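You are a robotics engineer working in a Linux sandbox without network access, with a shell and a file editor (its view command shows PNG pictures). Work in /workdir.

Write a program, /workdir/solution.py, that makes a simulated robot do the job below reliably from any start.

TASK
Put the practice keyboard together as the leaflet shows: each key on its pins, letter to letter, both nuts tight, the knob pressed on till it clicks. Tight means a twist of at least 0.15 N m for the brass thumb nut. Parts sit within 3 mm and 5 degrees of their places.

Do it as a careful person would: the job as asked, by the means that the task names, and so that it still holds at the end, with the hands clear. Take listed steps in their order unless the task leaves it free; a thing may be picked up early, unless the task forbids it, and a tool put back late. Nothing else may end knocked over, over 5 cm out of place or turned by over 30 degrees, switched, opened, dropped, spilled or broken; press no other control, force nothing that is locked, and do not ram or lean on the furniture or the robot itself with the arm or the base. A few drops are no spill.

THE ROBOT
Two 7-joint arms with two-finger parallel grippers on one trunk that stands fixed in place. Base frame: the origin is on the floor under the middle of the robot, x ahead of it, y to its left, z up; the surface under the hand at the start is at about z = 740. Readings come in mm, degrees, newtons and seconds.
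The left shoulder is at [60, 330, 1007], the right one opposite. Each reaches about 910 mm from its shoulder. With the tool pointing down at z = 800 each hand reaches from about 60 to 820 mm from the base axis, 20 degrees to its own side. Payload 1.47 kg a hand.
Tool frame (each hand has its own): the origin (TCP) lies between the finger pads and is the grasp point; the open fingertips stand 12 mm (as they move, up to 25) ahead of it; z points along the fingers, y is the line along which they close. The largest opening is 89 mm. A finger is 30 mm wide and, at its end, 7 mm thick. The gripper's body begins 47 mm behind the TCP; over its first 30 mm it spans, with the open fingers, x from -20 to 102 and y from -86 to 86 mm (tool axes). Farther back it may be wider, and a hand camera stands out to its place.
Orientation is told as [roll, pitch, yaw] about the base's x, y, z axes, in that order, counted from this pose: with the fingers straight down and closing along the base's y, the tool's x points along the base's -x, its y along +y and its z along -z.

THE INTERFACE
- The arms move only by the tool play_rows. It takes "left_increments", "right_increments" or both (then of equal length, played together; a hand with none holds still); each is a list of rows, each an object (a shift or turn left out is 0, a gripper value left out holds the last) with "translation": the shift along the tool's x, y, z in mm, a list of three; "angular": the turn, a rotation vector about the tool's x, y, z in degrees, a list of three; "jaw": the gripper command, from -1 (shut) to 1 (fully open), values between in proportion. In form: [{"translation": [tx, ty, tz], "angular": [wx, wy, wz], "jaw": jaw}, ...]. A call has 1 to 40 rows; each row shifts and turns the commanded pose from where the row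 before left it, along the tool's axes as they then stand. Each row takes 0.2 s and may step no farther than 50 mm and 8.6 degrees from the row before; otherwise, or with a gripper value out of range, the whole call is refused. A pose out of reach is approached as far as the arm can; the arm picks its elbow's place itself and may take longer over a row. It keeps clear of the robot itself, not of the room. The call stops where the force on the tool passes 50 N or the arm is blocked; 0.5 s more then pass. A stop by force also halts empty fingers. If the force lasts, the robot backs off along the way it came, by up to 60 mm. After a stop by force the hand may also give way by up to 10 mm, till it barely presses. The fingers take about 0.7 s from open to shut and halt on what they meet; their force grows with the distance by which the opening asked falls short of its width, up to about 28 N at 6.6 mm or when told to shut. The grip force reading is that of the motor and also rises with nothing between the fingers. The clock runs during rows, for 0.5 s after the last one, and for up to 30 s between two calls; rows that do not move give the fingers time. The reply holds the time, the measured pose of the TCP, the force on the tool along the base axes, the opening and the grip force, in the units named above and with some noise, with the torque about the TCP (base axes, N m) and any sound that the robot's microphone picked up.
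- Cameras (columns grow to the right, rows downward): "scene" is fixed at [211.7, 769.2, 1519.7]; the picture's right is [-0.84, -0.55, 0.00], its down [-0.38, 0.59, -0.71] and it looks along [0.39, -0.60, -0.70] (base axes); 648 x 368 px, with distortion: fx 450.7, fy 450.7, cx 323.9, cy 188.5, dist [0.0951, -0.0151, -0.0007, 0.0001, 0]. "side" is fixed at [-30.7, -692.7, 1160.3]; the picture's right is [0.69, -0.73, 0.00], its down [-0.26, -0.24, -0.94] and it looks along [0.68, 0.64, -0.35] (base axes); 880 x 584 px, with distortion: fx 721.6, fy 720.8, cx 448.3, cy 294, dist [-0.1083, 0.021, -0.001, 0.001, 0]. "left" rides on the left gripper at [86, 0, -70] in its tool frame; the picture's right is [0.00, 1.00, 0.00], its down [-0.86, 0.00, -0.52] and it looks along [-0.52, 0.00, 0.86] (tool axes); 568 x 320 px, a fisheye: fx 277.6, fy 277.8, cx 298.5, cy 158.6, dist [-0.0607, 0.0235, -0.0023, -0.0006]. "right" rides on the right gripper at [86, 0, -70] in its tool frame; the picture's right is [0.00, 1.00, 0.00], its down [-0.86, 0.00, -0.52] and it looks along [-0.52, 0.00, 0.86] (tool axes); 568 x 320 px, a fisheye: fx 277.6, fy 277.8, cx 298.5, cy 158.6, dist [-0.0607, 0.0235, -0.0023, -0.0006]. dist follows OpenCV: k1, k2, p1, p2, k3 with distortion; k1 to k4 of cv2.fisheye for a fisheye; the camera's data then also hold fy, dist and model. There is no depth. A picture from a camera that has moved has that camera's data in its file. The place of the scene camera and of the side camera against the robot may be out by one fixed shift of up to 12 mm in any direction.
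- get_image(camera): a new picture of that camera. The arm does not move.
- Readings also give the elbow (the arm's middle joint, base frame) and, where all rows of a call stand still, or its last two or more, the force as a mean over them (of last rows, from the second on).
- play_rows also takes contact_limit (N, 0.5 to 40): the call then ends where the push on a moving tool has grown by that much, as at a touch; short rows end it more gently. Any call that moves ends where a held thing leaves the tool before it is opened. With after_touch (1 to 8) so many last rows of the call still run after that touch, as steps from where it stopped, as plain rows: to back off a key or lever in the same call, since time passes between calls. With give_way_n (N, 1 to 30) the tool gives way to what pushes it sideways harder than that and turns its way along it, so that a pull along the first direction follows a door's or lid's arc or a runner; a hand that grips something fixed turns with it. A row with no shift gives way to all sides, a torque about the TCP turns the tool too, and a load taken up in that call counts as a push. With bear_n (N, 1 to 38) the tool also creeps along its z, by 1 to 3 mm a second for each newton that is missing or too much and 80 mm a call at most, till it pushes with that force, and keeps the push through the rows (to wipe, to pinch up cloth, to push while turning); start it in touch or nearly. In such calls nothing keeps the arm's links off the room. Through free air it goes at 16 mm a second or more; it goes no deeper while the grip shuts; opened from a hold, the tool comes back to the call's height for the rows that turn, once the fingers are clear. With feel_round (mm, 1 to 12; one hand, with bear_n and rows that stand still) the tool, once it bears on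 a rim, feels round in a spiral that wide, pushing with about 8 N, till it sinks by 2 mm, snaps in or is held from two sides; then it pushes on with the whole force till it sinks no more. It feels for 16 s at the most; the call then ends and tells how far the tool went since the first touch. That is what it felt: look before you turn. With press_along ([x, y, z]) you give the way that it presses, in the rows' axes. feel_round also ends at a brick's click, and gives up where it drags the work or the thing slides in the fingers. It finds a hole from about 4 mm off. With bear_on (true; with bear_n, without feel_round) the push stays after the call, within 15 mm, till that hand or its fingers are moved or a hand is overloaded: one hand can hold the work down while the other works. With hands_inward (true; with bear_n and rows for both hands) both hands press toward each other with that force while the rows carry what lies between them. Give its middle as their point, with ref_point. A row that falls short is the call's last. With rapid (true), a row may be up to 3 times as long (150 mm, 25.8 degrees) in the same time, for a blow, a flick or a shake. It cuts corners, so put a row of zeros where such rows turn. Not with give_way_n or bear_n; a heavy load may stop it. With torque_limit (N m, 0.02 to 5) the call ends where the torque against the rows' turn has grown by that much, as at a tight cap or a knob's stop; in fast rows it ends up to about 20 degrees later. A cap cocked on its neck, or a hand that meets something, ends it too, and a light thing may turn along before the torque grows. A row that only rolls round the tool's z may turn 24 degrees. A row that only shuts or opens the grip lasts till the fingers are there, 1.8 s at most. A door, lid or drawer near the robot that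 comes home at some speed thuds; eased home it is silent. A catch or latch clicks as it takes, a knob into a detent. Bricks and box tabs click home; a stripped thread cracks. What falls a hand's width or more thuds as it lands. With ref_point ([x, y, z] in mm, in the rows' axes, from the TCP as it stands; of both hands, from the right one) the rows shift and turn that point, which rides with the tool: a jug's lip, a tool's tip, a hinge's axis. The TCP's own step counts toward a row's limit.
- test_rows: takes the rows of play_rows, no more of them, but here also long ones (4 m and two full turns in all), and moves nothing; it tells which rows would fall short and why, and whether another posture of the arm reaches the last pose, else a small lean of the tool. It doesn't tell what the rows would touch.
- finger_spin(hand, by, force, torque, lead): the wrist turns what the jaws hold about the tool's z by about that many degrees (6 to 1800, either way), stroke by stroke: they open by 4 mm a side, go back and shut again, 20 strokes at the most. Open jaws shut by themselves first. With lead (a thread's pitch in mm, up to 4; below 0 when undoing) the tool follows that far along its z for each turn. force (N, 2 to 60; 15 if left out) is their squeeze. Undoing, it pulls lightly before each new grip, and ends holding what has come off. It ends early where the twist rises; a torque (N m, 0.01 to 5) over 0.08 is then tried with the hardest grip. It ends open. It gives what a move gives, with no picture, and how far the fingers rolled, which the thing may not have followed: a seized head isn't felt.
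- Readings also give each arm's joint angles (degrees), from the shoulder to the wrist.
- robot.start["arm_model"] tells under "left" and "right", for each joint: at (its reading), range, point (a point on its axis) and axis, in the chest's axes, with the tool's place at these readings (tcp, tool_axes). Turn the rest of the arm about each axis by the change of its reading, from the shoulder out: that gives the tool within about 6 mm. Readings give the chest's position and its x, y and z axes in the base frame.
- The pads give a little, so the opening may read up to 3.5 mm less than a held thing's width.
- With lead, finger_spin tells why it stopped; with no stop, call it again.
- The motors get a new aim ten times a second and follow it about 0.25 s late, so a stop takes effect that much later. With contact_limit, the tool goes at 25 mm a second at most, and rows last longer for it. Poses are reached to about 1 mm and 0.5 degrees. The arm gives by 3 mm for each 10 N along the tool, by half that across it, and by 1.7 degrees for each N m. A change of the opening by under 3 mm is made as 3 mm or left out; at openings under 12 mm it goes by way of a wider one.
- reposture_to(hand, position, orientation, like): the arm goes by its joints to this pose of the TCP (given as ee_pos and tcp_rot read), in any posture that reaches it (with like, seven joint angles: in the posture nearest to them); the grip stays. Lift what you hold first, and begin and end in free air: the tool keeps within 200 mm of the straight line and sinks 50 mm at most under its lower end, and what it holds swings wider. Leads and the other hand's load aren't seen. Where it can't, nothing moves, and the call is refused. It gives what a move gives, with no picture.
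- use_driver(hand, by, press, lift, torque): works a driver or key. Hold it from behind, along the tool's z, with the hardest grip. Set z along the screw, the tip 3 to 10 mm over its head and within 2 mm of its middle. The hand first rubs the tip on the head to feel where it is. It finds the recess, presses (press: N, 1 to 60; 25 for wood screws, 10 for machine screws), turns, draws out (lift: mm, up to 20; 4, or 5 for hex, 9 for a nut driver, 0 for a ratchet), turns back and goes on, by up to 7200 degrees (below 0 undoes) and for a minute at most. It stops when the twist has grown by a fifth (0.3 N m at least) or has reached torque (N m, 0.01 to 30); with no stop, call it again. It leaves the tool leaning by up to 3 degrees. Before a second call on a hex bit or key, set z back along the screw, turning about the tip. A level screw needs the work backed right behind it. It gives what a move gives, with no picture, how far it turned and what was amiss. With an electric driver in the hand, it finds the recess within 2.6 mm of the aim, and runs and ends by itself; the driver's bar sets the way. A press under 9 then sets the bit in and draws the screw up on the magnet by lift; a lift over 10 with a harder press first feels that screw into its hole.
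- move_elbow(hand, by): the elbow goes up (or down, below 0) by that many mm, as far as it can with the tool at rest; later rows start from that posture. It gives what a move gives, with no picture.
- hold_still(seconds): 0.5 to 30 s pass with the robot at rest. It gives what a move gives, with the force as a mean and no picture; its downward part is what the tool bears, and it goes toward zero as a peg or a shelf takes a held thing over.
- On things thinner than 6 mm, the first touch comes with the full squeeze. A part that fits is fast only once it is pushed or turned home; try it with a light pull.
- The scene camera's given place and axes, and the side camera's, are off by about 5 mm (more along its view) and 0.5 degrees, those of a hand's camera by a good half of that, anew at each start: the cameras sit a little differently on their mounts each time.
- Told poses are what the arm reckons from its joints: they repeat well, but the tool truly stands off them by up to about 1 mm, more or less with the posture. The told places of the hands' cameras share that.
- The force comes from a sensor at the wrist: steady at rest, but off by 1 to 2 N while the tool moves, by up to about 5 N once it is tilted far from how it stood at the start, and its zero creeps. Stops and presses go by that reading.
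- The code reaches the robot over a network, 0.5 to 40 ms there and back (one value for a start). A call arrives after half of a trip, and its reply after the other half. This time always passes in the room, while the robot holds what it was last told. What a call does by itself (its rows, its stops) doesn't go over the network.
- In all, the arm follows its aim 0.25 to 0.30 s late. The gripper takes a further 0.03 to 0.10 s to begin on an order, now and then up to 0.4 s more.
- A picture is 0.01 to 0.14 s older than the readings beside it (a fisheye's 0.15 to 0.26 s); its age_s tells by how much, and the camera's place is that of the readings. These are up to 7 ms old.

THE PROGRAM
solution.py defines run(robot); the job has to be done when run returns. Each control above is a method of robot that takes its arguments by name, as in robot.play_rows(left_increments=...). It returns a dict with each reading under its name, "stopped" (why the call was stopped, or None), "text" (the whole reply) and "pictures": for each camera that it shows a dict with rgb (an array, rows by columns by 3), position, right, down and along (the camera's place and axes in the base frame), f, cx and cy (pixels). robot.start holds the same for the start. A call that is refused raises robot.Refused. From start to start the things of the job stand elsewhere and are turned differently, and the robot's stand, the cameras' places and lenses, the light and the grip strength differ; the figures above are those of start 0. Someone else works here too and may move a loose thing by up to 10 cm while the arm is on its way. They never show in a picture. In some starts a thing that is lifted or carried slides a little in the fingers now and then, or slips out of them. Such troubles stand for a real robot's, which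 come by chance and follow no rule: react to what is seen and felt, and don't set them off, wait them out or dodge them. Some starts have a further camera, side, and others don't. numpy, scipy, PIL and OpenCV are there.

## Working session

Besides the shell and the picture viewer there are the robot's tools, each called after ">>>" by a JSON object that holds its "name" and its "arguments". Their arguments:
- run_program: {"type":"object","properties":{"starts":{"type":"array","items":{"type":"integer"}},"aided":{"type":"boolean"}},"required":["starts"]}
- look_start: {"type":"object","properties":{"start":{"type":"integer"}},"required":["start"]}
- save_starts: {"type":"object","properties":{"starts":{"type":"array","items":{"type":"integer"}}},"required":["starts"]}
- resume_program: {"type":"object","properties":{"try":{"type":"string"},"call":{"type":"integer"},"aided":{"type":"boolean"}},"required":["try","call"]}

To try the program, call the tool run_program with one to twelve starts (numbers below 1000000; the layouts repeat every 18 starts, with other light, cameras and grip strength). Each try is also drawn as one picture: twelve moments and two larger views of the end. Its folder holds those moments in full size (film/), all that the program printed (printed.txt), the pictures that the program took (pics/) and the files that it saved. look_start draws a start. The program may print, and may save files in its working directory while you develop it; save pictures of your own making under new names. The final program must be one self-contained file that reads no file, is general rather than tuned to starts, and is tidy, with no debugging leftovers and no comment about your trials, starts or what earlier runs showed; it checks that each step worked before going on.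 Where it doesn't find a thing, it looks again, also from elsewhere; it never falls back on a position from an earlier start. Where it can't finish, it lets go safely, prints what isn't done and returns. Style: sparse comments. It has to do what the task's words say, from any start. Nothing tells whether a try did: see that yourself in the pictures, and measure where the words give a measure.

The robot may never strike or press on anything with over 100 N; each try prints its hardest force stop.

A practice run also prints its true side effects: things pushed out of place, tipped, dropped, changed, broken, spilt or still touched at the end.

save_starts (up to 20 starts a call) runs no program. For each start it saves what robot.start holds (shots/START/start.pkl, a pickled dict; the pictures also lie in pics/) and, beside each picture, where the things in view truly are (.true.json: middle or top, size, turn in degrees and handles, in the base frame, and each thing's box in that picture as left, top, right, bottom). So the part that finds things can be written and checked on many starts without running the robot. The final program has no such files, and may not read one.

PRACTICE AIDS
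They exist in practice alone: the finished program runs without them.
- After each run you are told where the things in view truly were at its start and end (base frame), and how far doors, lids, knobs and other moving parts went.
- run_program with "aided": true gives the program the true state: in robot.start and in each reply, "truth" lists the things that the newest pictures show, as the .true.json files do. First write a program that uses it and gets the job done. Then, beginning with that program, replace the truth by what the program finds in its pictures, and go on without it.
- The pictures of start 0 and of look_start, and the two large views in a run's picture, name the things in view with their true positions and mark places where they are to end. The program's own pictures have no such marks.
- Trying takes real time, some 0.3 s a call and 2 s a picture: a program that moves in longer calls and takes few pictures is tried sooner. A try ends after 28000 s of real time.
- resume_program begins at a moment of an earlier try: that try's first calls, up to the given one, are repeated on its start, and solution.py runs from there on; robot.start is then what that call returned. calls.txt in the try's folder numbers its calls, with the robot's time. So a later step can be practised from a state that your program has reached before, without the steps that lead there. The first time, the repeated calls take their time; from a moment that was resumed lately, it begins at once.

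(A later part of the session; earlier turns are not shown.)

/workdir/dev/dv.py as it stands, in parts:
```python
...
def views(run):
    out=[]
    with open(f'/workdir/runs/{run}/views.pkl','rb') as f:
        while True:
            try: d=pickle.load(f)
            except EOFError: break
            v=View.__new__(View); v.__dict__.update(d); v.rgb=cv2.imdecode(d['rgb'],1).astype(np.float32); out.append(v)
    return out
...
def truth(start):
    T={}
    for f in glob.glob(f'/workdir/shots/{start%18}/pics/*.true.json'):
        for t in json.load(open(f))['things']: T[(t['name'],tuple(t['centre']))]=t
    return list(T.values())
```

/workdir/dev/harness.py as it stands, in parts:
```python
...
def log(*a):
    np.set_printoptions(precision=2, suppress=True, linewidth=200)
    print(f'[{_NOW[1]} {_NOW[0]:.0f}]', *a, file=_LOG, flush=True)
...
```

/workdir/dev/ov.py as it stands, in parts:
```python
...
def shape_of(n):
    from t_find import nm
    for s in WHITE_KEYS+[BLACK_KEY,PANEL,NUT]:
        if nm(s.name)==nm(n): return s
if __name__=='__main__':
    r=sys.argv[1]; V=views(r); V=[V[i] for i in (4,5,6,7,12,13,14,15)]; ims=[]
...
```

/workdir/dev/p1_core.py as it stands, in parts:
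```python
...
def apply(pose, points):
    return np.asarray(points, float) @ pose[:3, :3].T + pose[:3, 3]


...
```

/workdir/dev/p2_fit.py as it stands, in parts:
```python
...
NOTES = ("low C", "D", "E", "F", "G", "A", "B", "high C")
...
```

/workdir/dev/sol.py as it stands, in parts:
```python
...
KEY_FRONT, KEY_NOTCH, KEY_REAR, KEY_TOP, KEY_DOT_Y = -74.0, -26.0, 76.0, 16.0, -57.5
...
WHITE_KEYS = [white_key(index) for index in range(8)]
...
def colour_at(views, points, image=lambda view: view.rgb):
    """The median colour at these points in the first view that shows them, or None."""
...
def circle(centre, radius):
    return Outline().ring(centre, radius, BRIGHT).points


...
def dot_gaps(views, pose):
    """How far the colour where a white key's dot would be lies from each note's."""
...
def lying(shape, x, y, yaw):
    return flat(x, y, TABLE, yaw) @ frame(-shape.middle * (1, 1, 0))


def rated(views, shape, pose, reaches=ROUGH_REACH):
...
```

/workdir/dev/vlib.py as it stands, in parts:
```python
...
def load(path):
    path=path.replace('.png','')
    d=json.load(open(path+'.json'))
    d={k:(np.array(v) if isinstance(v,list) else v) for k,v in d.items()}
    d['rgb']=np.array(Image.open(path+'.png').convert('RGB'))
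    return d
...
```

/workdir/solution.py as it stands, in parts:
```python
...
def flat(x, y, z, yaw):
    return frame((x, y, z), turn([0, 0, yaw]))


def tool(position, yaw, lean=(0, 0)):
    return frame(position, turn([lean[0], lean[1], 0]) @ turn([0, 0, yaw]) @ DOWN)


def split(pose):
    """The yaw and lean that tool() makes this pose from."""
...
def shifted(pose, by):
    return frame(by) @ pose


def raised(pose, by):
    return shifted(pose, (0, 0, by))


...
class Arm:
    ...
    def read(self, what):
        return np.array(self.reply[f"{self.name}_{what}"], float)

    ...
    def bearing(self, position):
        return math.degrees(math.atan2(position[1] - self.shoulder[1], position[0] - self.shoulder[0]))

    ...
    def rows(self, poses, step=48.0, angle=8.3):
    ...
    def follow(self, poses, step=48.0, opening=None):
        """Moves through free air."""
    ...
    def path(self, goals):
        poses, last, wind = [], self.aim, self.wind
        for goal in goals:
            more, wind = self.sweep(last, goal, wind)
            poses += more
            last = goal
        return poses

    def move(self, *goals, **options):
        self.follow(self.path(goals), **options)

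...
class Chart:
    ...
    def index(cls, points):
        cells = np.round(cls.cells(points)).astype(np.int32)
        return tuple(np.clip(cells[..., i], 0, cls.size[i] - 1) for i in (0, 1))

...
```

>>> {"name": "run_program", "arguments": {"starts": [0,30]}}

```text
start 0: the program crashed; ended at 538 s after 369 calls; force stops 0; side effects: none; picture: runs/008_start0/film.png
truly, at the start (base frame, mm): low c piano key middle [885.0, 386.0, 748.0], turned -158.0 degrees; black piano key middle [683.0, 232.0, 753.0], turned 113.0 degrees; note d piano key middle [497.0, -327.0, 748.0], turned -81.0 degrees; black piano key middle [476.0, 138.0, 753.0], turned -36.0 degrees; note e piano key middle [576.0, 349.0, 748.0], turned -94.0 degrees; note f piano key middle [768.0, -241.0, 748.0], turned 82.0 degrees; black piano key middle [684.0, -383.0, 753.0], turned -149.0 degrees; note g piano key middle [453.0, 291.0, 748.0], turned 90.0 degrees; black piano key middle [662.0, 419.0, 753.0], turned 77.0 degrees; note a piano key middle [572.0, -186.0, 748.0], turned -97.0 degrees; black piano key middle [751.0, -158.0, 753.0], turned -119.0 degrees; note b piano key middle [644.0, 514.0, 748.0], turned 71.0 degrees; high c piano key middle [710.0, 297.0, 748.0], turned -93.0 degrees; top panel middle [800.0, 43.0, 746.0], turned -84.0 degrees; brass thumb nut middle [884.0, -251.0, 748.0], turned 121.0 degrees; brass thumb nut middle [772.0, -297.0, 748.0], turned 18.0 degrees
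truly, at the end (base frame, mm): low c piano key middle [625.0, 98.0, 770.0], turned -90.0 degrees; black piano key middle [650.0, 88.0, 775.0], turned -90.0 degrees; note d piano key middle [625.0, 75.0, 770.0], turned -90.0 degrees; black piano key middle [649.0, 60.0, 775.0], turned -90.0 degrees; note e piano key middle [625.0, 51.0, 770.0], turned -90.0 degrees; note f piano key middle [625.0, 27.0, 770.0], turned -90.0 degrees; black piano key middle [650.0, -8.0, 775.0], turned -90.0 degrees; note g piano key middle [624.0, 4.0, 770.0], turned -90.0 degrees; black piano key middle [650.0, 19.0, 775.0], turned -90.0 degrees; note a piano key middle [625.0, -19.0, 770.0], turned -90.0 degrees; black piano key middle [650.0, -35.0, 775.0], turned -90.0 degrees; note b piano key middle [644.0, 514.0, 748.0], turned 71.0 degrees; high c piano key middle [624.0, -55.0, 780.0], turned 113.0 degrees; top panel middle [800.0, 43.0, 746.0], turned -84.0 degrees; brass thumb nut middle [884.0, -251.0, 748.0], turned 121.0 degrees; brass thumb nut middle [772.0, -297.0, 748.0], turned 18.0 degrees
Traceback (most recent call last):
  File "solution.py", line 1431, in run
    _run(_Spy(robot))
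    ~~~~^^^^^^^^^^^^^
  File "solution.py", line 1372, in run
    job.assemble()
    ~~~~~~~~~~~~^^
  File "solution.py", line 1363, in assemble
    self.fit(shape, places)
    ~~~~~~~~^^^^^^^^^^^^^^^
  File "solution.py", line 1249, in fit
    part, grip, pose, seat = min(plans, key=lambda plan: plan[1].cost)
                             ~~~^^^^^^^^^^^^^^^^^^^^^^^^^^^^^^^^^^^^^^
ValueError: min() iterable argument is empty

start 30: the program crashed; ended at 55 s after 31 calls; force stops 0; side effects: none; picture: runs/008_start30/film.png
truly, at the start (base frame, mm): low c piano key middle [540.0, 626.0, 748.0], turned -53.0 degrees; black piano key middle [409.0, 338.0, 753.0], turned -7.0 degrees; note d piano key middle [705.0, -148.0, 748.0], turned -57.0 degrees; black piano key middle [416.0, 12.0, 753.0], turned 117.0 degrees; note e piano key middle [574.0, 505.0, 748.0], turned -86.0 degrees; note f piano key middle [692.0, -15.0, 748.0], turned -97.0 degrees; black piano key middle [538.0, -152.0, 753.0], turned -151.0 degrees; note g piano key middle [575.0, 449.0, 748.0], turned -90.0 degrees; black piano key middle [642.0, 593.0, 753.0], turned 14.0 degrees; note a piano key middle [577.0, -65.0, 748.0], turned -93.0 degrees; black piano key middle [538.0, -253.0, 753.0], turned 68.0 degrees; note b piano key middle [850.0, 448.0, 748.0], turned -75.0 degrees; high c piano key middle [658.0, 387.0, 748.0], turned 93.0 degrees; top panel middle [767.0, 177.0, 746.0], turned -87.0 degrees; brass thumb nut middle [823.0, -214.0, 748.0], turned -84.0 degrees; brass thumb nut middle [415.0, -69.0, 748.0], turned 58.0 degrees
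truly, at the end (base frame, mm): low c piano key middle [540.0, 626.0, 748.0], turned -53.0 degrees; black piano key middle [409.0, 338.0, 753.0], turned -7.0 degrees; note d piano key middle [705.0, -148.0, 748.0], turned -57.0 degrees; black piano key middle [416.0, 12.0, 753.0], turned 117.0 degrees; note e piano key middle [574.0, 505.0, 748.0], turned -86.0 degrees; note f piano key middle [692.0, -15.0, 748.0], turned -97.0 degrees; black piano key middle [538.0, -152.0, 753.0], turned -151.0 degrees; note g piano key middle [575.0, 449.0, 748.0], turned -90.0 degrees; black piano key middle [642.0, 593.0, 753.0], turned 14.0 degrees; note a piano key middle [577.0, -65.0, 748.0], turned -93.0 degrees; black piano key middle [538.0, -253.0, 753.0], turned 68.0 degrees; note b piano key middle [850.0, 448.0, 748.0], turned -75.0 degrees; high c piano key middle [658.0, 387.0, 748.0], turned 93.0 degrees; top panel middle [767.0, 177.0, 746.0], turned -87.0 degrees; brass thumb nut middle [823.0, -214.0, 748.0], turned -84.0 degrees; brass thumb nut middle [415.0, -69.0, 748.0], turned 58.0 degrees
Traceback (most recent call last):
  File "solution.py", line 1431, in run
    _run(_Spy(robot))
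    ~~~~^^^^^^^^^^^^^
  File "solution.py", line 1370, in run
    job.set_up()
    ~~~~~~~~~~^^
  File "solution.py", line 1156, in set_up
    self.use(arm)
    ~~~~~~~~^^^^^
  File "solution.py", line 1125, in use
    self.park(other)
    ~~~~~~~~~^^^^^^^
  File "solution.py", line 1119, in park
    self.travel(arm, goal)
    ~~~~~~~~~~~^^^^^^^^^^^
  File "solution.py", line 1146, in travel
    arm.move(*goals or [goal], opening=opening)
    ~~~~~~~~^^^^^^^^^^^^^^^^^^^^^^^^^^^^^^^^^^^
  File "solution.py", line 300, in move
    self.follow(self.path(goals), **options)
    ~~~~~~~~~~~^^^^^^^^^^^^^^^^^^^^^^^^^^^^^
  File "solution.py", line 260, in follow
    raise Trouble(f"the {self.name} arm did not get there ({stopped or 'out of reach'})")
<run_path>.Trouble: the left arm did not get there (out of reach)
```

```bash
cd /workdir/runs; tail -9 008_start30/mycalls.txt | cut -c1-500; echo; grep -E "parts|plan|down|settled|seated|fetch|slip|travel|real" 008_start0/log.txt | cut -c1-170 | sed 's/  */ /g'; grep parts 008_start0/log.txt
```

```text
23 48.3 hold_still {'seconds': 0.5}  
24 48.3 get_image {'camera': 'left'}  taken
25 50.4 play_rows {'left_increments': 7} [548.7, 580.7, 928.7] [-0.1, 14.8, 32.4] [-0.7, 0.1, 0.7] [0.0, -0.12, 0.02] 89.0 0.0 [-28.2, 29.7, 0.6, 81.1, 1.0, 84.0, -175.4] [227.9, 419.9, 1236.0] 
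26 51.4 hold_still {'seconds': 0.5}  
27 51.4 get_image {'camera': 'left'}  taken
28 53.4 play_rows {'left_increments': 6} [429.3, 480.8, 929.1] [0.0, 14.9, 27.5] [-0.2, 0.2, 0.9] [-0.01, -0.06, 0.02] 89.0 0.1 [-25.9, 0.7, 3.0, 120.8, 1.2, 73.4, -175.8] [111.2, 352.2, 1299.0] 
29 54.4 hold_still {'seconds': 0.5}  
30 54.4 get_image {'camera': 'left'}  taken
31 55.4 play_rows {'left_increments': 8} [429.4, 481.1, 928.9] [0.0, 15.0, 27.6] [-0.3, 0.0, 0.8] [0.01, -0.06, 0.01] 89.0 0.1 [-25.9, 0.8, 3.0, 120.7, 1.2, 73.5, -175.8] [112.1, 352.0, 1299.0] left hand out of reach, approached as far as the arm can: row 1 (row 1: joint 7 at its end (1 is at the shoulder); short by 14.0 mm and 1.0 degrees)

[54 84] parts A[ 573. -187.]0.95 low C[884. 386.]0.94 B[643. 514.]0.94 F[ 768. -242.]0.93 D[ 497. -327.]0.91 E[576. 350.]0.90 black key[683. 232.]0.83 G[453. 291.]0.80 to
[54 84] plan black key [ 751.18 -157.92 753. ] right 10 27.5
[64 108] slip [ 0.97 -0.08 -0.52 -0.06 -0.83 -0. ] 12.0
[68 111] settled [-0.2 -0.88 0.18 -0.07 0.1 0.13] [-0.11 -0.49 0.29 0.01 0.19 0.03]
[69 114] down 0.0 [-0.6 0.02 0.18 -0.07 0.1 0.13] [ 0.1 -0.2 0.7] [ 0.01 -0.02 0.01]
[74 118] seated [ 1.36 0.42 0.19 2.78 0.03 -0.93] 58 0.53 [0.08 0.73 1.13 0.74 0.45 0.14]
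[74 118] plan black key [ 685.03 -383.02 753.33] right 14 27.5
[84 132] slip [ 1.02 0.14 -0.6 0.06 -0.57 0.04] 12.0
[88 135] settled [ 0.36 -0.22 0.52 -0.08 0.01 0.22] [ 0.61 -0.01 0.65 -0.04 -0.15 0.36]
[89 138] down 0.0 [-0.34 -0.12 -0.38 -0.09 0.11 -0.28] [ 0.3 -0.2 0.4] [0.03 0.07 0. ]
[94 142] seated [ 1.09 0.45 0.59 2.61 0.08 -0.92] 53 0.48 [0.08 1. 1.54 1. 0.48 0.16]
[94 142] plan black key [476.44 138.91 753.23] right 22 27.5
[104 156] slip [ 0.36 -0.11 -0.65 -0.05 -0.36 -0.13] 12.0
[108 158] settled [-0.39 0.23 0.32 0.22 -0.18 0.02] [-0.45 0.21 0.12 0.12 0.03 0.07]
[109 161] down 0.0 [-0.19 0.43 -0.28 0.22 -0.18 0.02] [ 0.2 -0.5 0.6] [0.06 0. 0. ]
[114 166] seated [ 0.93 0.14 0.76 2.33 0.05 -1.16] 57 0.52 [0.07 0.72 1.1 0.72 0.47 0.12]
[114 166] plan black key [683.1 231.87 753.09] left 35 27.5
[125 191] slip [ 0.61 -0.16 -1.51 -0.09 0.95 -0.42] 12.0
[126 192] settled [-0.28 -0.16 0.19 0.01 -0.1 -0.14] [-0.28 -0.16 0.19 0.01 -0.1 -0.14]
[127 195] down 0.0 [-0.28 -0.36 0.19 0.01 -0.1 -0.14] [ 0.1 -0.2 -0.1] [-0.01 0.01 0.01]
[132 199] seated [ 0.62 1.29 -0.47 3.1 0.28 -0.05] 48 0.43 [0.08 0.78 1.4 1. 0.47 0.16]
[132 199] plan black key [661.28 419. 753.41] left 20 27.5
[142 219] slip [ 1.03 -0.2 -1.15 -0.11 0.08 0. ] 11.7
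[146 222] settled [-0.41 -0.68 -0.02 0. -0. 0.35] [-0.81 -0.13 -0.31 0.1 -0. 0.05]
[147 225] down 0.0 [-0.52 -0.38 -0.52 0. -0. 0.35] [ 0.3 0.1 -0.2] [-0.02 0.04 0.01]
[152 229] seated [ 1.3 0.88 -0.14 2.59 0.13 -0.59] 49 0.45 [0.07 0.61 1.05 0.74 0.45 0.12]
[152 229] plan low C [884.47 386.05 748.15] left 1028 38.5
[152 229] fetch low C left 143.12729260643948 [ 6.26 -54.62 31.65] (126.0, array([29.12, 21.16])) [650. 408. 740.] -120.00000000000001
[164 254] plan low C [650.87 407.5 748. ] left 26 38.5
[175 274] slip [ 0.4 -0.02 0.48 0.02 0.1 -0.02] 22.4
[179 277] settled [ 0.02 0.94 -0.42 -0.3 0. -0.04] [-0.26 0.71 -0.31 -0.29 -0.07 -0.15]
[180 278] down 19.6 [ -0.48 0.34 -19.32 -0.2 -0.1 -0.04] [0. 0. 0.5] [-0.04 0.03 0.01]
[183 281] down 18.9 [ -0.28 0.04 -19.02 -0.2 -0.1 -0.04] [-0.1 0.2 0.4] [-0.05 0.02 0.01]
[189 286] down 19.0 [ -0.98 0.04 -19.13 -0.2 0. -0.04] [-0.1 0.2 0.8] [-0.04 0.01 0.01]
[197 292] seated [-0.17 -0.54 1.02 -0.59 0.01 -0.01] 145 0.99 [0.07 0.26 0.4 0.22 0.49 0.04]
[197 292] plan D [ 496.91 -326.73 748.01] right 50 38.5
[210 326] slip [-0.94 -0.3 1.3 -0.08 0.06 0.27] 22.4
[214 329] settled [0.16 0.28 0.35 0.12 0.02 0.12] [-0.18 -0.79 0.64 0.08 0.33 -0.01]
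[215 332] down 0.0 [0.27 0.28 0.25 0.12 0.02 0.12] [-0.1 0. -0.6] [0. 0. 0.]
[220 336] seated [ 0.06 -0.54 0.48 -0.4 -0.04 0.37] 119 0.8 [0.08 0.31 0.39 0.18 0.48 0.05]
[220 336] plan E [576.46 349.64 748.27] left 58 38.5
[233 370] slip [ 0.23 -0.46 0.89 -0.06 0.24 -0.1 ] 22.4
[237 372] settled [ 0.21 0.45 -0.11 -0.01 -0.5 0.02] [-0.18 0.47 -1.07 0.06 -0.25 0.06]
[238 375] down 0.0 [ 0.31 0.25 0.59 -0.01 -0.4 0.02] [ 0.6 0.1 -0.1] [-0.04 0.1 0.02]
[243 379] seated [-0.04 0.14 -0.67 0.25 -0.01 -0.11] 136 0.93 [0.07 0.25 0.34 0.18 0.47 0.04]
[243 379] plan F [ 767.88 -241.51 747.88] left 1021 38.5
[243 379] fetch F right 32.950968219606146 [-5.04 20. 27.65] (89.99999999999999, array([ 0., -0.])) [ 482. -240. 740.] -120.00000000000001
[255 405] plan F [ 482.87 -240.5 748. ] right 10 38.5
[265 417] slip [-0.41 0.03 1.16 0.02 -0.2 -0.3 ] 22.4
[269 420] settled [-0.2 0.02 0.11 0.01 0.02 0.26] [-0.71 -0.02 0.21 0.05 0.08 0.06]
[270 423] down 0.0 [-0. 0.22 -0.39 0.01 0.02 0.26] [ 0.3 -0.2 -0.8] [0.04 0.05 0. ]
[275 427] seated [ 0.39 -0.07 0.36 -0.48 -0.02 0.23] 128 0.87 [0.07 0.3 0.37 0.18 0.48 0.04]
[275 427] plan G [452.72 291.38 748.18] left 38 38.5
[286 449] slip [-0.93 -0.69 1.6 -0.08 0.24 0.26] 22.4
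[290 452] settled [ 0.03 -0.76 -0.58 0.01 -0.1 0.28] [-0.57 -0.15 -2.32 0.11 -0.37 0.14]
[291 455] down 9.2 [-0.56 -0.56 -6.88 0.01 -0.1 0.28] [ 0.5 0.1 -0.5] [-0.04 0.09 0.03]
[297 461] down 0.0 [ 0.33 0.24 -0.38 0.01 -0. 0.28] [ 0.6 0.2 -0.2] [-0.03 0.1 0.01]
[302 464] seated [ 0.38 -0.34 -0.06 -0.21 -0.03 0.32] 138 0.94 [0.07 0.24 0.35 0.17 0.47 0.04]
[302 464] plan A [ 572.94 -186.61 747.85] left 6 38.5
[312 476] slip [-1.66 -0.2 1.85 -0.05 0.48 0.09] 22.4
[316 479] settled [-0.12 0.75 -0.66 0.11 0.2 0.2 ] [-0.35 0.28 -0.88 0.12 0.2 0.28]
[317 481] down 8.8 [-0.75 -0.15 -7.96 0.11 0.1 0.2 ] [0.7 0. 0.3] [-0.06 0.1 0.01]
[323 487] down 2.6 [ 0.17 -0.15 -3.56 0.21 -0.5 0.2 ] [ 0.6 0.3 -0.4] [-0.05 0.1 0. ]
[329 492] down 0.0 [ 0.28 0.65 -0.36 -0.19 -0.2 0.2 ] [ 0.6 0.1 -0.3] [-0.04 0.11 0.02]
[334 496] seated [-0.41 0.57 -0.9 0.12 -0.12 0.03] 101 0.69 [0.08 0.28 0.37 0.18 0.48 0.04]
[334 496] plan B [709.62 297.59 748.04] left 20 38.5
[344 517] slip [-0.07 -0.23 0.2 0.01 -0.2 -0.14] 22.4
[348 520] settled [ 0.28 -0.36 0.39 0.01 0.2 0.12] [-0.12 -0.18 0.87 -0.22 0.11 0.18]
[349 522] down 18.1 [ -0.42 -0.86 -19.01 0.01 0.1 0.02] [0.4 0.2 0.6] [-0.04 0.02 -0.01]
[355 527] down 19.7 [ -0.22 0.04 -19.01 -0.29 -0.2 0.02] [0.5 0.2 0.3] [-0.03 0.09 0.02]
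[360 531] down 18.7 [ -0.62 -0.66 -18.91 -0.09 0.1 0.02] [0.5 0.1 0.9] [-0.04 0.02 0.01]
[369 538] seated [ 2.52 -0.61 1.06 -0.3 0.08 -0.73] 43 0.29 [0.09 0.88 1.45 0.74 0.5 0.1 ]
[369 538] real 1067.483013868332 cpu 31.358779512
[54 84] parts A[ 573. -187.]0.95 low C[884. 386.]0.94 B[643. 514.]0.94 F[ 768. -242.]0.93 D[ 497. -327.]0.91 E[576. 350.]0.90 black key[683. 232.]0.83 G[453. 291.]0.80 top panel[800.  43.]0.79 black key[ 751. -158.]0.75 black key[476. 139.]0.74 black key[661. 419.]0.73 nut[ 772. -297.]0.69 black key[ 685. -383.]0.67 knob[777. 371.]0.65 nut[ 885. -251.]0.62 black key[225. 585.]0.58 B[710. 298.]0.47
```

View /workdir/runs/008_start0/film.png

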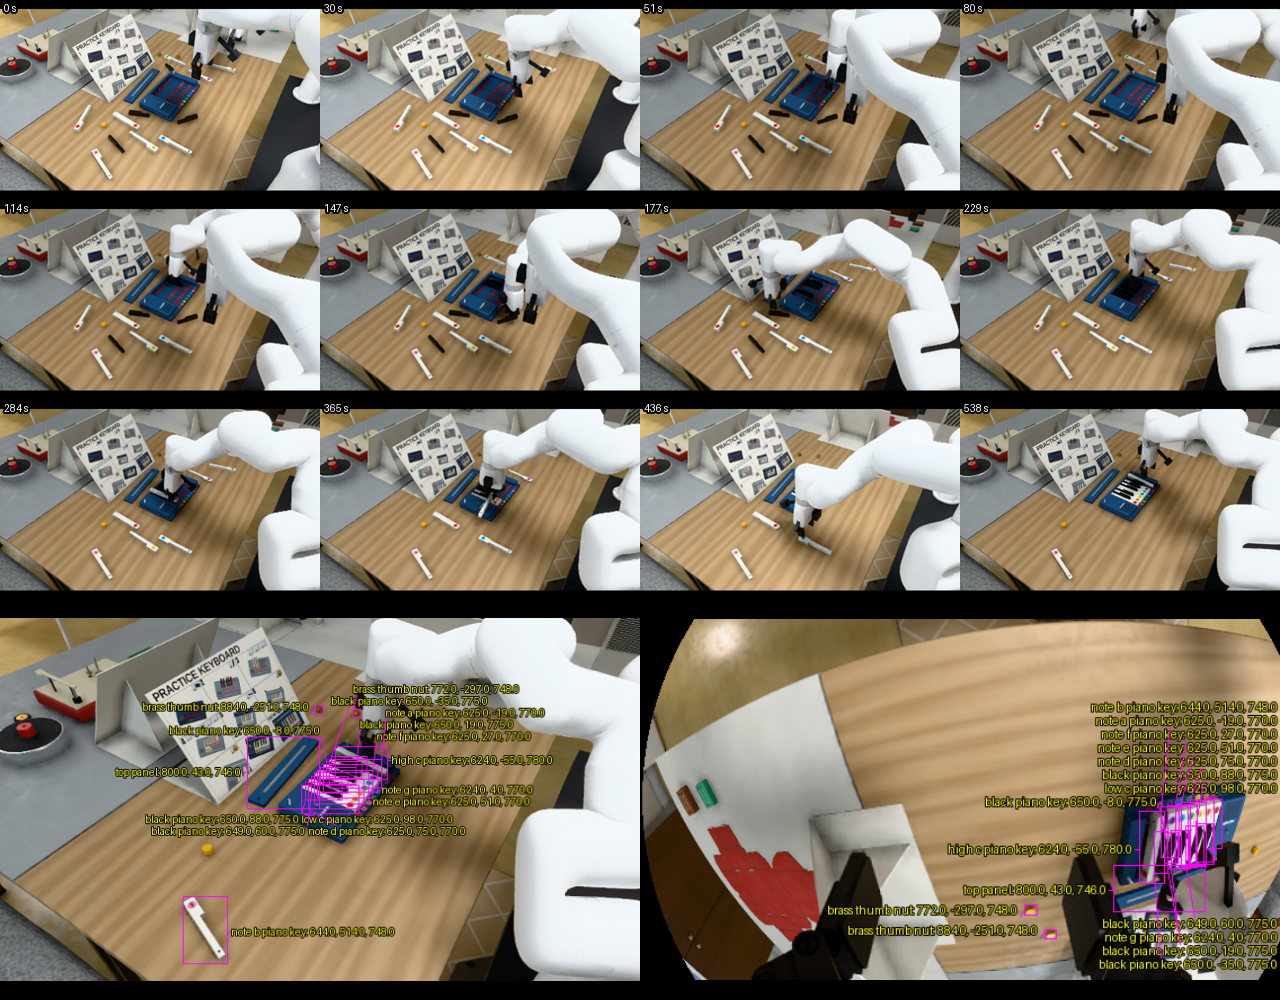

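```bash
cd /workdir/dev; python3 - <<'E'
import pickle
st=pickle.load(open('/workdir/shots/0/start.pkl','rb'))
for h in ('left','right'): print(h,st['arm_model'][h]['range'])
E
cat > e5.py <<'E'

def run(robot):
    a = Arm(robot, 'left')
    def test(name, poses):
        r = robot.test_rows(left_increments=a.rows(poses)[:40]); log(name, r['text'].replace('\n', ' | ')[:330])
    log(a.read('joint angles'), a.aim[:3, 3], split(a.aim), a.wind)
    goal = tool((320, 340, 1090), 10)
    test('park', a.path([goal]))
    test('park20', a.path([tool((320, 340, 1090), 20)]))
    test('park40', a.path([tool((320, 340, 1090), 40)]))
    test('up', [raised(a.aim, 100)])
    test('back', [shifted(a.aim, (-50, -20, 0))])
    test('out', [shifted(a.aim, (50, 20, 0))])
    test('unlean', [tool(a.aim[:3, 3], 27.5)])
    test('yaw-30', [a.aim @ flat(0, 0, 0, 30)])
    for pos in ((700, 330, 800), (550, 330, 800), (400, 330, 800), (650, 100, 800)):
        b = a.bearing(pos)
        for start, way in ((30, -1), (330, 1)):
            a.move(tool(pos, b + start)); log(pos, start, a.read('joint angles'), a.read('elbow')) if 0 else None
            break
        break
E
python3 - <<'E'
s=open('/workdir/dev/e5.py').read()
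a=s.index("    for pos in")
s=s[:a]+'''    a.move(tool((450, 400, 950), 50))
    for pos in ((720, 330, 900), (450, 330, 900)):
        b = a.bearing(pos)
        for start, way in ((30, -1), (330, 1)):
            a.move(tool(pos, b + start)); log(pos, start, a.read('joint angles'), a.read('elbow'))
            for w in range(start + 20 * way, start + 52 * way, 5 * way):
                try: a.follow([tool(pos, b + w)])
                except Trouble as e: log('fail', w, a.reply['text'][-150:]); break
                log(w, a.read('joint angles'), a.read('elbow'))
            test(' down', [raised(a.aim, -100)]); test(' up', [raised(a.aim, 100)])
            test(' in', [shifted(a.aim, (-80, 0, 0))])
            a.follow([tool(pos, b + start + 15 * way)]); log('back', a.read('joint angles'), a.read('elbow'))
'''
open('/workdir/dev/e5.py','w').write(s)
E
cat p[0-9]*.py e5.py harness.py > ../solution.py
```

```text
left [[-175.0, 175.0], [-116.0, 118.0], [-175.0, 175.0], [-3.0, 181.0], [-175.0, 175.0], [-95.0, 178.0], [-175.0, 175.0]]
right [[-175.0, 175.0], [-116.0, 118.0], [-175.0, 175.0], [-3.0, 181.0], [-175.0, 175.0], [-95.0, 178.0], [-175.0, 175.0]]
```

>>> {"name": "resume_program", "arguments": {"try": "008_start30", "call": 29}}

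```text
start 30: the program ran to its end; ended at 122 s after 60 calls; force stops 0; side effects: none; picture: runs/009_start30/film.png
truly, at the start (base frame, mm): low c piano key middle [540.0, 626.0, 748.0], turned -53.0 degrees; black piano key middle [409.0, 338.0, 753.0], turned -7.0 degrees; note d piano key middle [705.0, -148.0, 748.0], turned -57.0 degrees; black piano key middle [416.0, 12.0, 753.0], turned 117.0 degrees; note e piano key middle [574.0, 505.0, 748.0], turned -86.0 degrees; note f piano key middle [692.0, -15.0, 748.0], turned -97.0 degrees; black piano key middle [538.0, -152.0, 753.0], turned -151.0 degrees; note g piano key middle [575.0, 449.0, 748.0], turned -90.0 degrees; black piano key middle [642.0, 593.0, 753.0], turned 14.0 degrees; note a piano key middle [577.0, -65.0, 748.0], turned -93.0 degrees; black piano key middle [538.0, -253.0, 753.0], turned 68.0 degrees; note b piano key middle [850.0, 448.0, 748.0], turned -75.0 degrees; high c piano key middle [658.0, 387.0, 748.0], turned 93.0 degrees; top panel middle [767.0, 177.0, 746.0], turned -87.0 degrees; brass thumb nut middle [823.0, -214.0, 748.0], turned -84.0 degrees; brass thumb nut middle [415.0, -69.0, 748.0], turned 58.0 degrees
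truly, at the end (base frame, mm): low c piano key middle [540.0, 626.0, 748.0], turned -53.0 degrees; black piano key middle [409.0, 338.0, 753.0], turned -7.0 degrees; note d piano key middle [705.0, -148.0, 748.0], turned -57.0 degrees; black piano key middle [416.0, 12.0, 753.0], turned 117.0 degrees; note e piano key middle [574.0, 505.0, 748.0], turned -86.0 degrees; note f piano key middle [692.0, -15.0, 748.0], turned -97.0 degrees; black piano key middle [538.0, -152.0, 753.0], turned -151.0 degrees; note g piano key middle [575.0, 449.0, 748.0], turned -90.0 degrees; black piano key middle [642.0, 593.0, 753.0], turned 14.0 degrees; note a piano key middle [577.0, -65.0, 748.0], turned -93.0 degrees; black piano key middle [538.0, -253.0, 753.0], turned 68.0 degrees; note b piano key middle [850.0, 448.0, 748.0], turned -75.0 degrees; high c piano key middle [658.0, 387.0, 748.0], turned 93.0 degrees; top panel middle [767.0, 177.0, 746.0], turned -87.0 degrees; brass thumb nut middle [823.0, -214.0, 748.0], turned -84.0 degrees; brass thumb nut middle [415.0, -69.0, 748.0], turned 58.0 degrees
```

```bash
cd /workdir/runs; sed 's/  */ /g' 009_start30/log.txt | cut -c1-250
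```

```text
[0 0] [ -25.9 0.8 3. 120.7 1.2 73.5 -175.8] [429.4 481.1 928.6] (27.6, array([-6.95, 13.29])) 5.340106111972034
[1 0] park left hand would fall short: row 1 (row 1: joint 7 at its end (1 is at the shoulder); short by 14.0 mm and 1.0 degrees; another posture of the arm reaches the last pose)
[2 0] park20 every row is in reach
[3 0] park40 every row is in reach
[4 0] up left hand would fall short: row 1, 2, 3 (row 1: joint 7 at its end (1 is at the shoulder); short by 33.0 mm and 0.0 degrees; another posture of the arm reaches the last pose)
[5 0] back left hand would fall short: row 1 (row 1: joint 7 at its end (1 is at the shoulder); short by 27.0 mm and 0.0 degrees; another posture of the arm reaches the last pose)
[6 0] out every row is in reach
[7 0] unlean every row is in reach
[8 0] yaw-30 left hand would fall short: row 1, 2, 3, 4 (row 1: joint 7 at its end (1 is at the shoulder); short by 0.0 mm and 8.0 degrees; another posture of the arm reaches the last pose)
[10 59] (720, 330, 900) 30 [ -8.7 42.7 14.1 67.6 -10. 70.8 -145. ] [ 295. 352.9 1188. ]
[11 60] 10 [ -11. 43.1 17.7 67.6 -12.6 71. -163.8] [ 295. 358.9 1186.9]
[12 61] 5 [ -11.5 43.2 18.7 67.5 -13.3 71.2 -168.6] [ 296. 360.9 1186.2]
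[13 62] 0 [ -12.1 43.4 19.6 67.5 -14. 71.3 -173.3] [ 295.8 362. 1186. ]
[14 63] -5 [ -16.7 44.8 27.3 67.3 -19.8 72.2 -175.5] [ 296.2 376. 1182. ]
[15 64] -10 [ -24.3 48.8 41.7 66.6 -31.1 75.2 -175.1] [ 299. 399.1 1170.1]
[16 65] -15 [ -30.6 54.9 56.5 65.5 -43.9 80. -175.1] [ 302.9 423.2 1151.8]
[17 66] -20 [ -35.4 64.4 74.2 64.3 -60.2 87.8 -175.2] [ 310.2 445.1 1120.9]
[18 66] down every row is in reach
[19 66] up left hand would fall short: row 3 (row 3: joint 7 at its end (1 is at the shoulder); short by 23.0 mm and 0.0 degrees; another posture of the arm reaches the last pose)
[20 66] in every row is in reach
[21 67] back [ -34.8 61.4 69.6 65.1 -55.5 85.1 -141.6] [ 307. 442.1 1130.9]
[23 78] (720, 330, 900) 330 [-16.1 44.8 26.6 66.9 -19.3 72.5 159.3] [ 297. 373.8 1182.1]
[24 79] 350 [ -9.6 42.8 15.3 67.3 -10.9 71. 175.4] [ 295.1 356. 1186.9]
[25 80] 355 [ -0.8 42. 1.2 67.6 -0.6 70.4 175.4] [ 295.1 332. 1190.1]
[26 81] 360 [ 7.9 42.7 -12.7 67.4 9.4 70.9 175.4] [ 296. 308.9 1187.9]
[27 82] 365 [ 16.6 44.9 -27.3 67. 20.2 72.5 174.9] [ 297.1 284.8 1180.9]
[28 83] 370 [ 24.1 48.7 -41.4 66.5 31.3 75.3 174.9] [ 299.1 261.1 1171. ]
[29 84] 375 [ 30.5 54.8 -56.4 65.6 44.1 79.9 175.1] [ 303. 237.9 1152.1]
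[30 84] 380 [ 35. 64. -73.5 64.1 60. 87.7 175.1] [ 310.1 216. 1122.1]
[31 84] down every row is in reach
[32 84] up left hand would fall short: row 3 (row 3: joint 7 at its end (1 is at the shoulder); short by 23.0 mm and 0.0 degrees; another posture of the arm reaches the last pose)
[33 84] in every row is in reach
[34 86] back [ 33.8 61.3 -68.6 64.1 55.4 85.7 141.5] [ 308.2 223.3 1131.2]
[36 97] (450, 330, 900) 30 [ 60.1 -19.6 -57.9 139.1 -20.8 53.2 -133.6] [ 63.1 415. 1292. ]
[37 98] 10 [ 64.8 -22.5 -62.2 138.7 -24.4 54.5 -150.8] [ 64. 431.2 1286.9]
[38 98] 5 [ 65.7 -23.1 -63. 138.7 -25.2 54.8 -155.4] [ 63.9 434.1 1286.1]
[39 99] 0 [ 66.6 -23.8 -63.7 138.6 -25.9 55.1 -159.5] [ 65. 438. 1284.2]
[40 100] -5 [ 67.5 -24.5 -64.5 138.5 -26.8 55.4 -163.9] [ 64.9 440.9 1283. ]
[41 101] -10 [ 70.1 -26.8 -66.5 138.3 -29.4 56.6 -166.9] [ 67. 452.8 1277.9]
[42 102] -15 [ 73.5 -30.4 -69.1 137.8 -33.5 58.6 -168.9] [ 69.1 471. 1269.1]
[43 102] -20 [ 76.5 -34.5 -71.1 137.3 -37.5 60.9 -170.5] [ 72.9 489. 1258.1]
[44 102] down every row is in reach
[45 102] up every row is in reach
[46 102] in every row is in reach
[47 104] back [ 72.9 -29.8 -68.6 137.9 -32.8 58.4 -139.1] [ 69.1 468.1 1271. ]
[49 114] (450, 330, 900) 330 [ 24.5 -11.1 -23.9 139.4 -5.8 50.9 154.7] [ 59.8 353.1 1304. ]
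[50 116] 350 [ 22. -10.9 -21.4 139.4 -5.2 50.8 173.9] [ 59.9 351. 1303.8]
[51 116] 355 [ 3.1 -10.2 -3. 139.5 -0.7 50.6 175.5] [ 60.1 333. 1305.1]
[52 117] 360 [-24.3 -11.3 23.6 139.5 6.2 50.7 175.3] [ 58.9 307.1 1304.1]
[53 118] 365 [-44.2 -14. 43. 139.4 12.7 51.4 175.1] [ 61. 281.1 1300.8]
[54 119] 370 [-57. -18.2 55.3 139. 18.7 53. 175.5] [ 62.1 253.8 1295. ]
[55 120] 375 [-65.6 -22.8 62.8 138.6 24.9 55. 175.4] [ 65. 227.1 1286. ]
[56 120] 380 [-71.6 -28.2 67.7 138. 31.2 57.7 175.4] [ 68. 200.1 1275.1]
[57 120] down every row is in reach
[58 120] up every row is in reach
[59 120] in every row is in reach
[60 122] back [-67.8 -24.4 64.6 138.3 26.9 55.8 143.7] [ 66. 218.9 1283.1]
[60 122] real 81.59033465385437 cpu 0.855548629
```

```bash
cd /workdir/dev; cat > t_col.py <<'E'
from dv import *
from ov import shape_of
SV={'006':(4,5,6,7,12,13,14,15)}
def survey(r):
    V=views(r); return [V[i] for i in SV.get(r[:3],(4,5,6,7,8,13,14,15,16))]
if __name__=='__main__':
  rows={}
  for r in sys.argv[1:]:
    V=survey(r)
    for t in truth(int(r.split('start')[1])):
        s=shape_of(t['name'])
        if s not in WHITE_KEYS: continue
        p=rated(V,s,lying(s,*t['centre'][:2],t['yaw']))
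        for v in p.views:
            d=colour_at([v],apply(p.pose,circle((0,KEY_DOT_Y,16),6.3))); w=colour_at([v],apply(p.pose,circle((0,-37,16),5)))
            if d is None or w is None: continue
            g=dot_gaps([v],p.pose); i=WHITE_KEYS.index(s)
            rows.setdefault(s.name,[]).append(f"{(100*d/w).round().astype(int)}w{w[1]:.0f}:{g[i]:.2f}{'' if g.argmin()%7==i%7 else '!'+NOTES[g.argmin()]}")
  for k,v in rows.items(): print(k,*v)
E
python3 t_col.py 006_start18 006_start20 006_start24 006_start30 008_start0 | sed 's/  */ /g;s/\[ /[/g'
```

```text
low C [91 28 27]w239:0.02 [92 52 53]w230:0.18 [93 18 12]w160:0.07 [82 32 29]w255:0.02 [94 27 24]w230:0.01 [96 36 35]w232:0.02 [96 38 37]w255:0.02 [90 52 53]w255:0.19 [90 25 23]w161:0.00 [88 48 47]w237:0.13
D [100 64 39]w230:0.09 [92 62 39]w231:0.07 [98 62 24]w255:0.00 [94 69 36]w255:0.01 [102 61 24]w255:0.02 [97 62 35]w220:0.06 [96 65 42]w233:0.07 [98 62 36]w243:0.08 [92 60 31]w235:0.05
E [104 91 25]w217:0.02 [101 95 65]w255:0.22 [114 100 17]w171:0.01 [98 90 55]w250:0.13 [100 90 42]w225:0.03 [99 93 72]w234:0.31 [112 99 20]w225:0.02 [99 99 68]w255:0.24 [99 88 27]w243:0.03 [107 94 23]w181:0.02
F [32 79 40]w240:0.02 [29 70 38]w212:0.02 [21 72 27]w241:0.03 [22 74 29]w211:0.02 [34 68 37]w252:0.09 [20 73 30]w213:0.04 [36 80 43]w234:0.04 [25 73 31]w241:0.05 [19 64 27]w228:0.01
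G [27 79 96]w226:0.00 [46 80 94]w252:0.03 [38 94 99]w255:0.08 [38 85 100]w255:0.01 [14 74 90]w214:0.05 [45 82 96]w234:0.03 [13 77 96]w251:0.05 [57 83 93]w244:0.17 [48 87 95]w255:0.04 [13 63 79]w228:0.03 [39 80 95]w245:0.02 [27 80 96]w254:0.01
A [66 52 95]w243:0.05 [65 52 88]w247:0.03 [83 64 97]w255:0.05 [50 33 77]w201:0.02 [79 63 92]w255:0.05 [73 62 98]w255:0.07 [58 43 86]w216:0.04 [68 56 92]w239:0.05 [66 50 96]w240:0.04 [68 55 90]w255:0.04 [66 49 95]w246:0.02 [67 54 90]w242:0.03
B [103 68 85]w246:0.06 [100 57 79]w253:0.05 [96 62 78]w255:0.07 [103 56 80]w198:0.05 [99 68 83]w235:0.06 [103 60 81]w228:0.06 [100 66 82]w247:0.06 [95 54 75]w186:0.05 [99 63 81]w230:0.05
high C [87 30 29]w233:0.03 [84 18 13]w219:0.05 [91 30 23]w255:0.08 [91 40 36]w255:0.03 [87 25 23]w223:0.01 [94 57 57]w234:0.21 [89 37 35]w255:0.01 [95 39 38]w251:0.01
```

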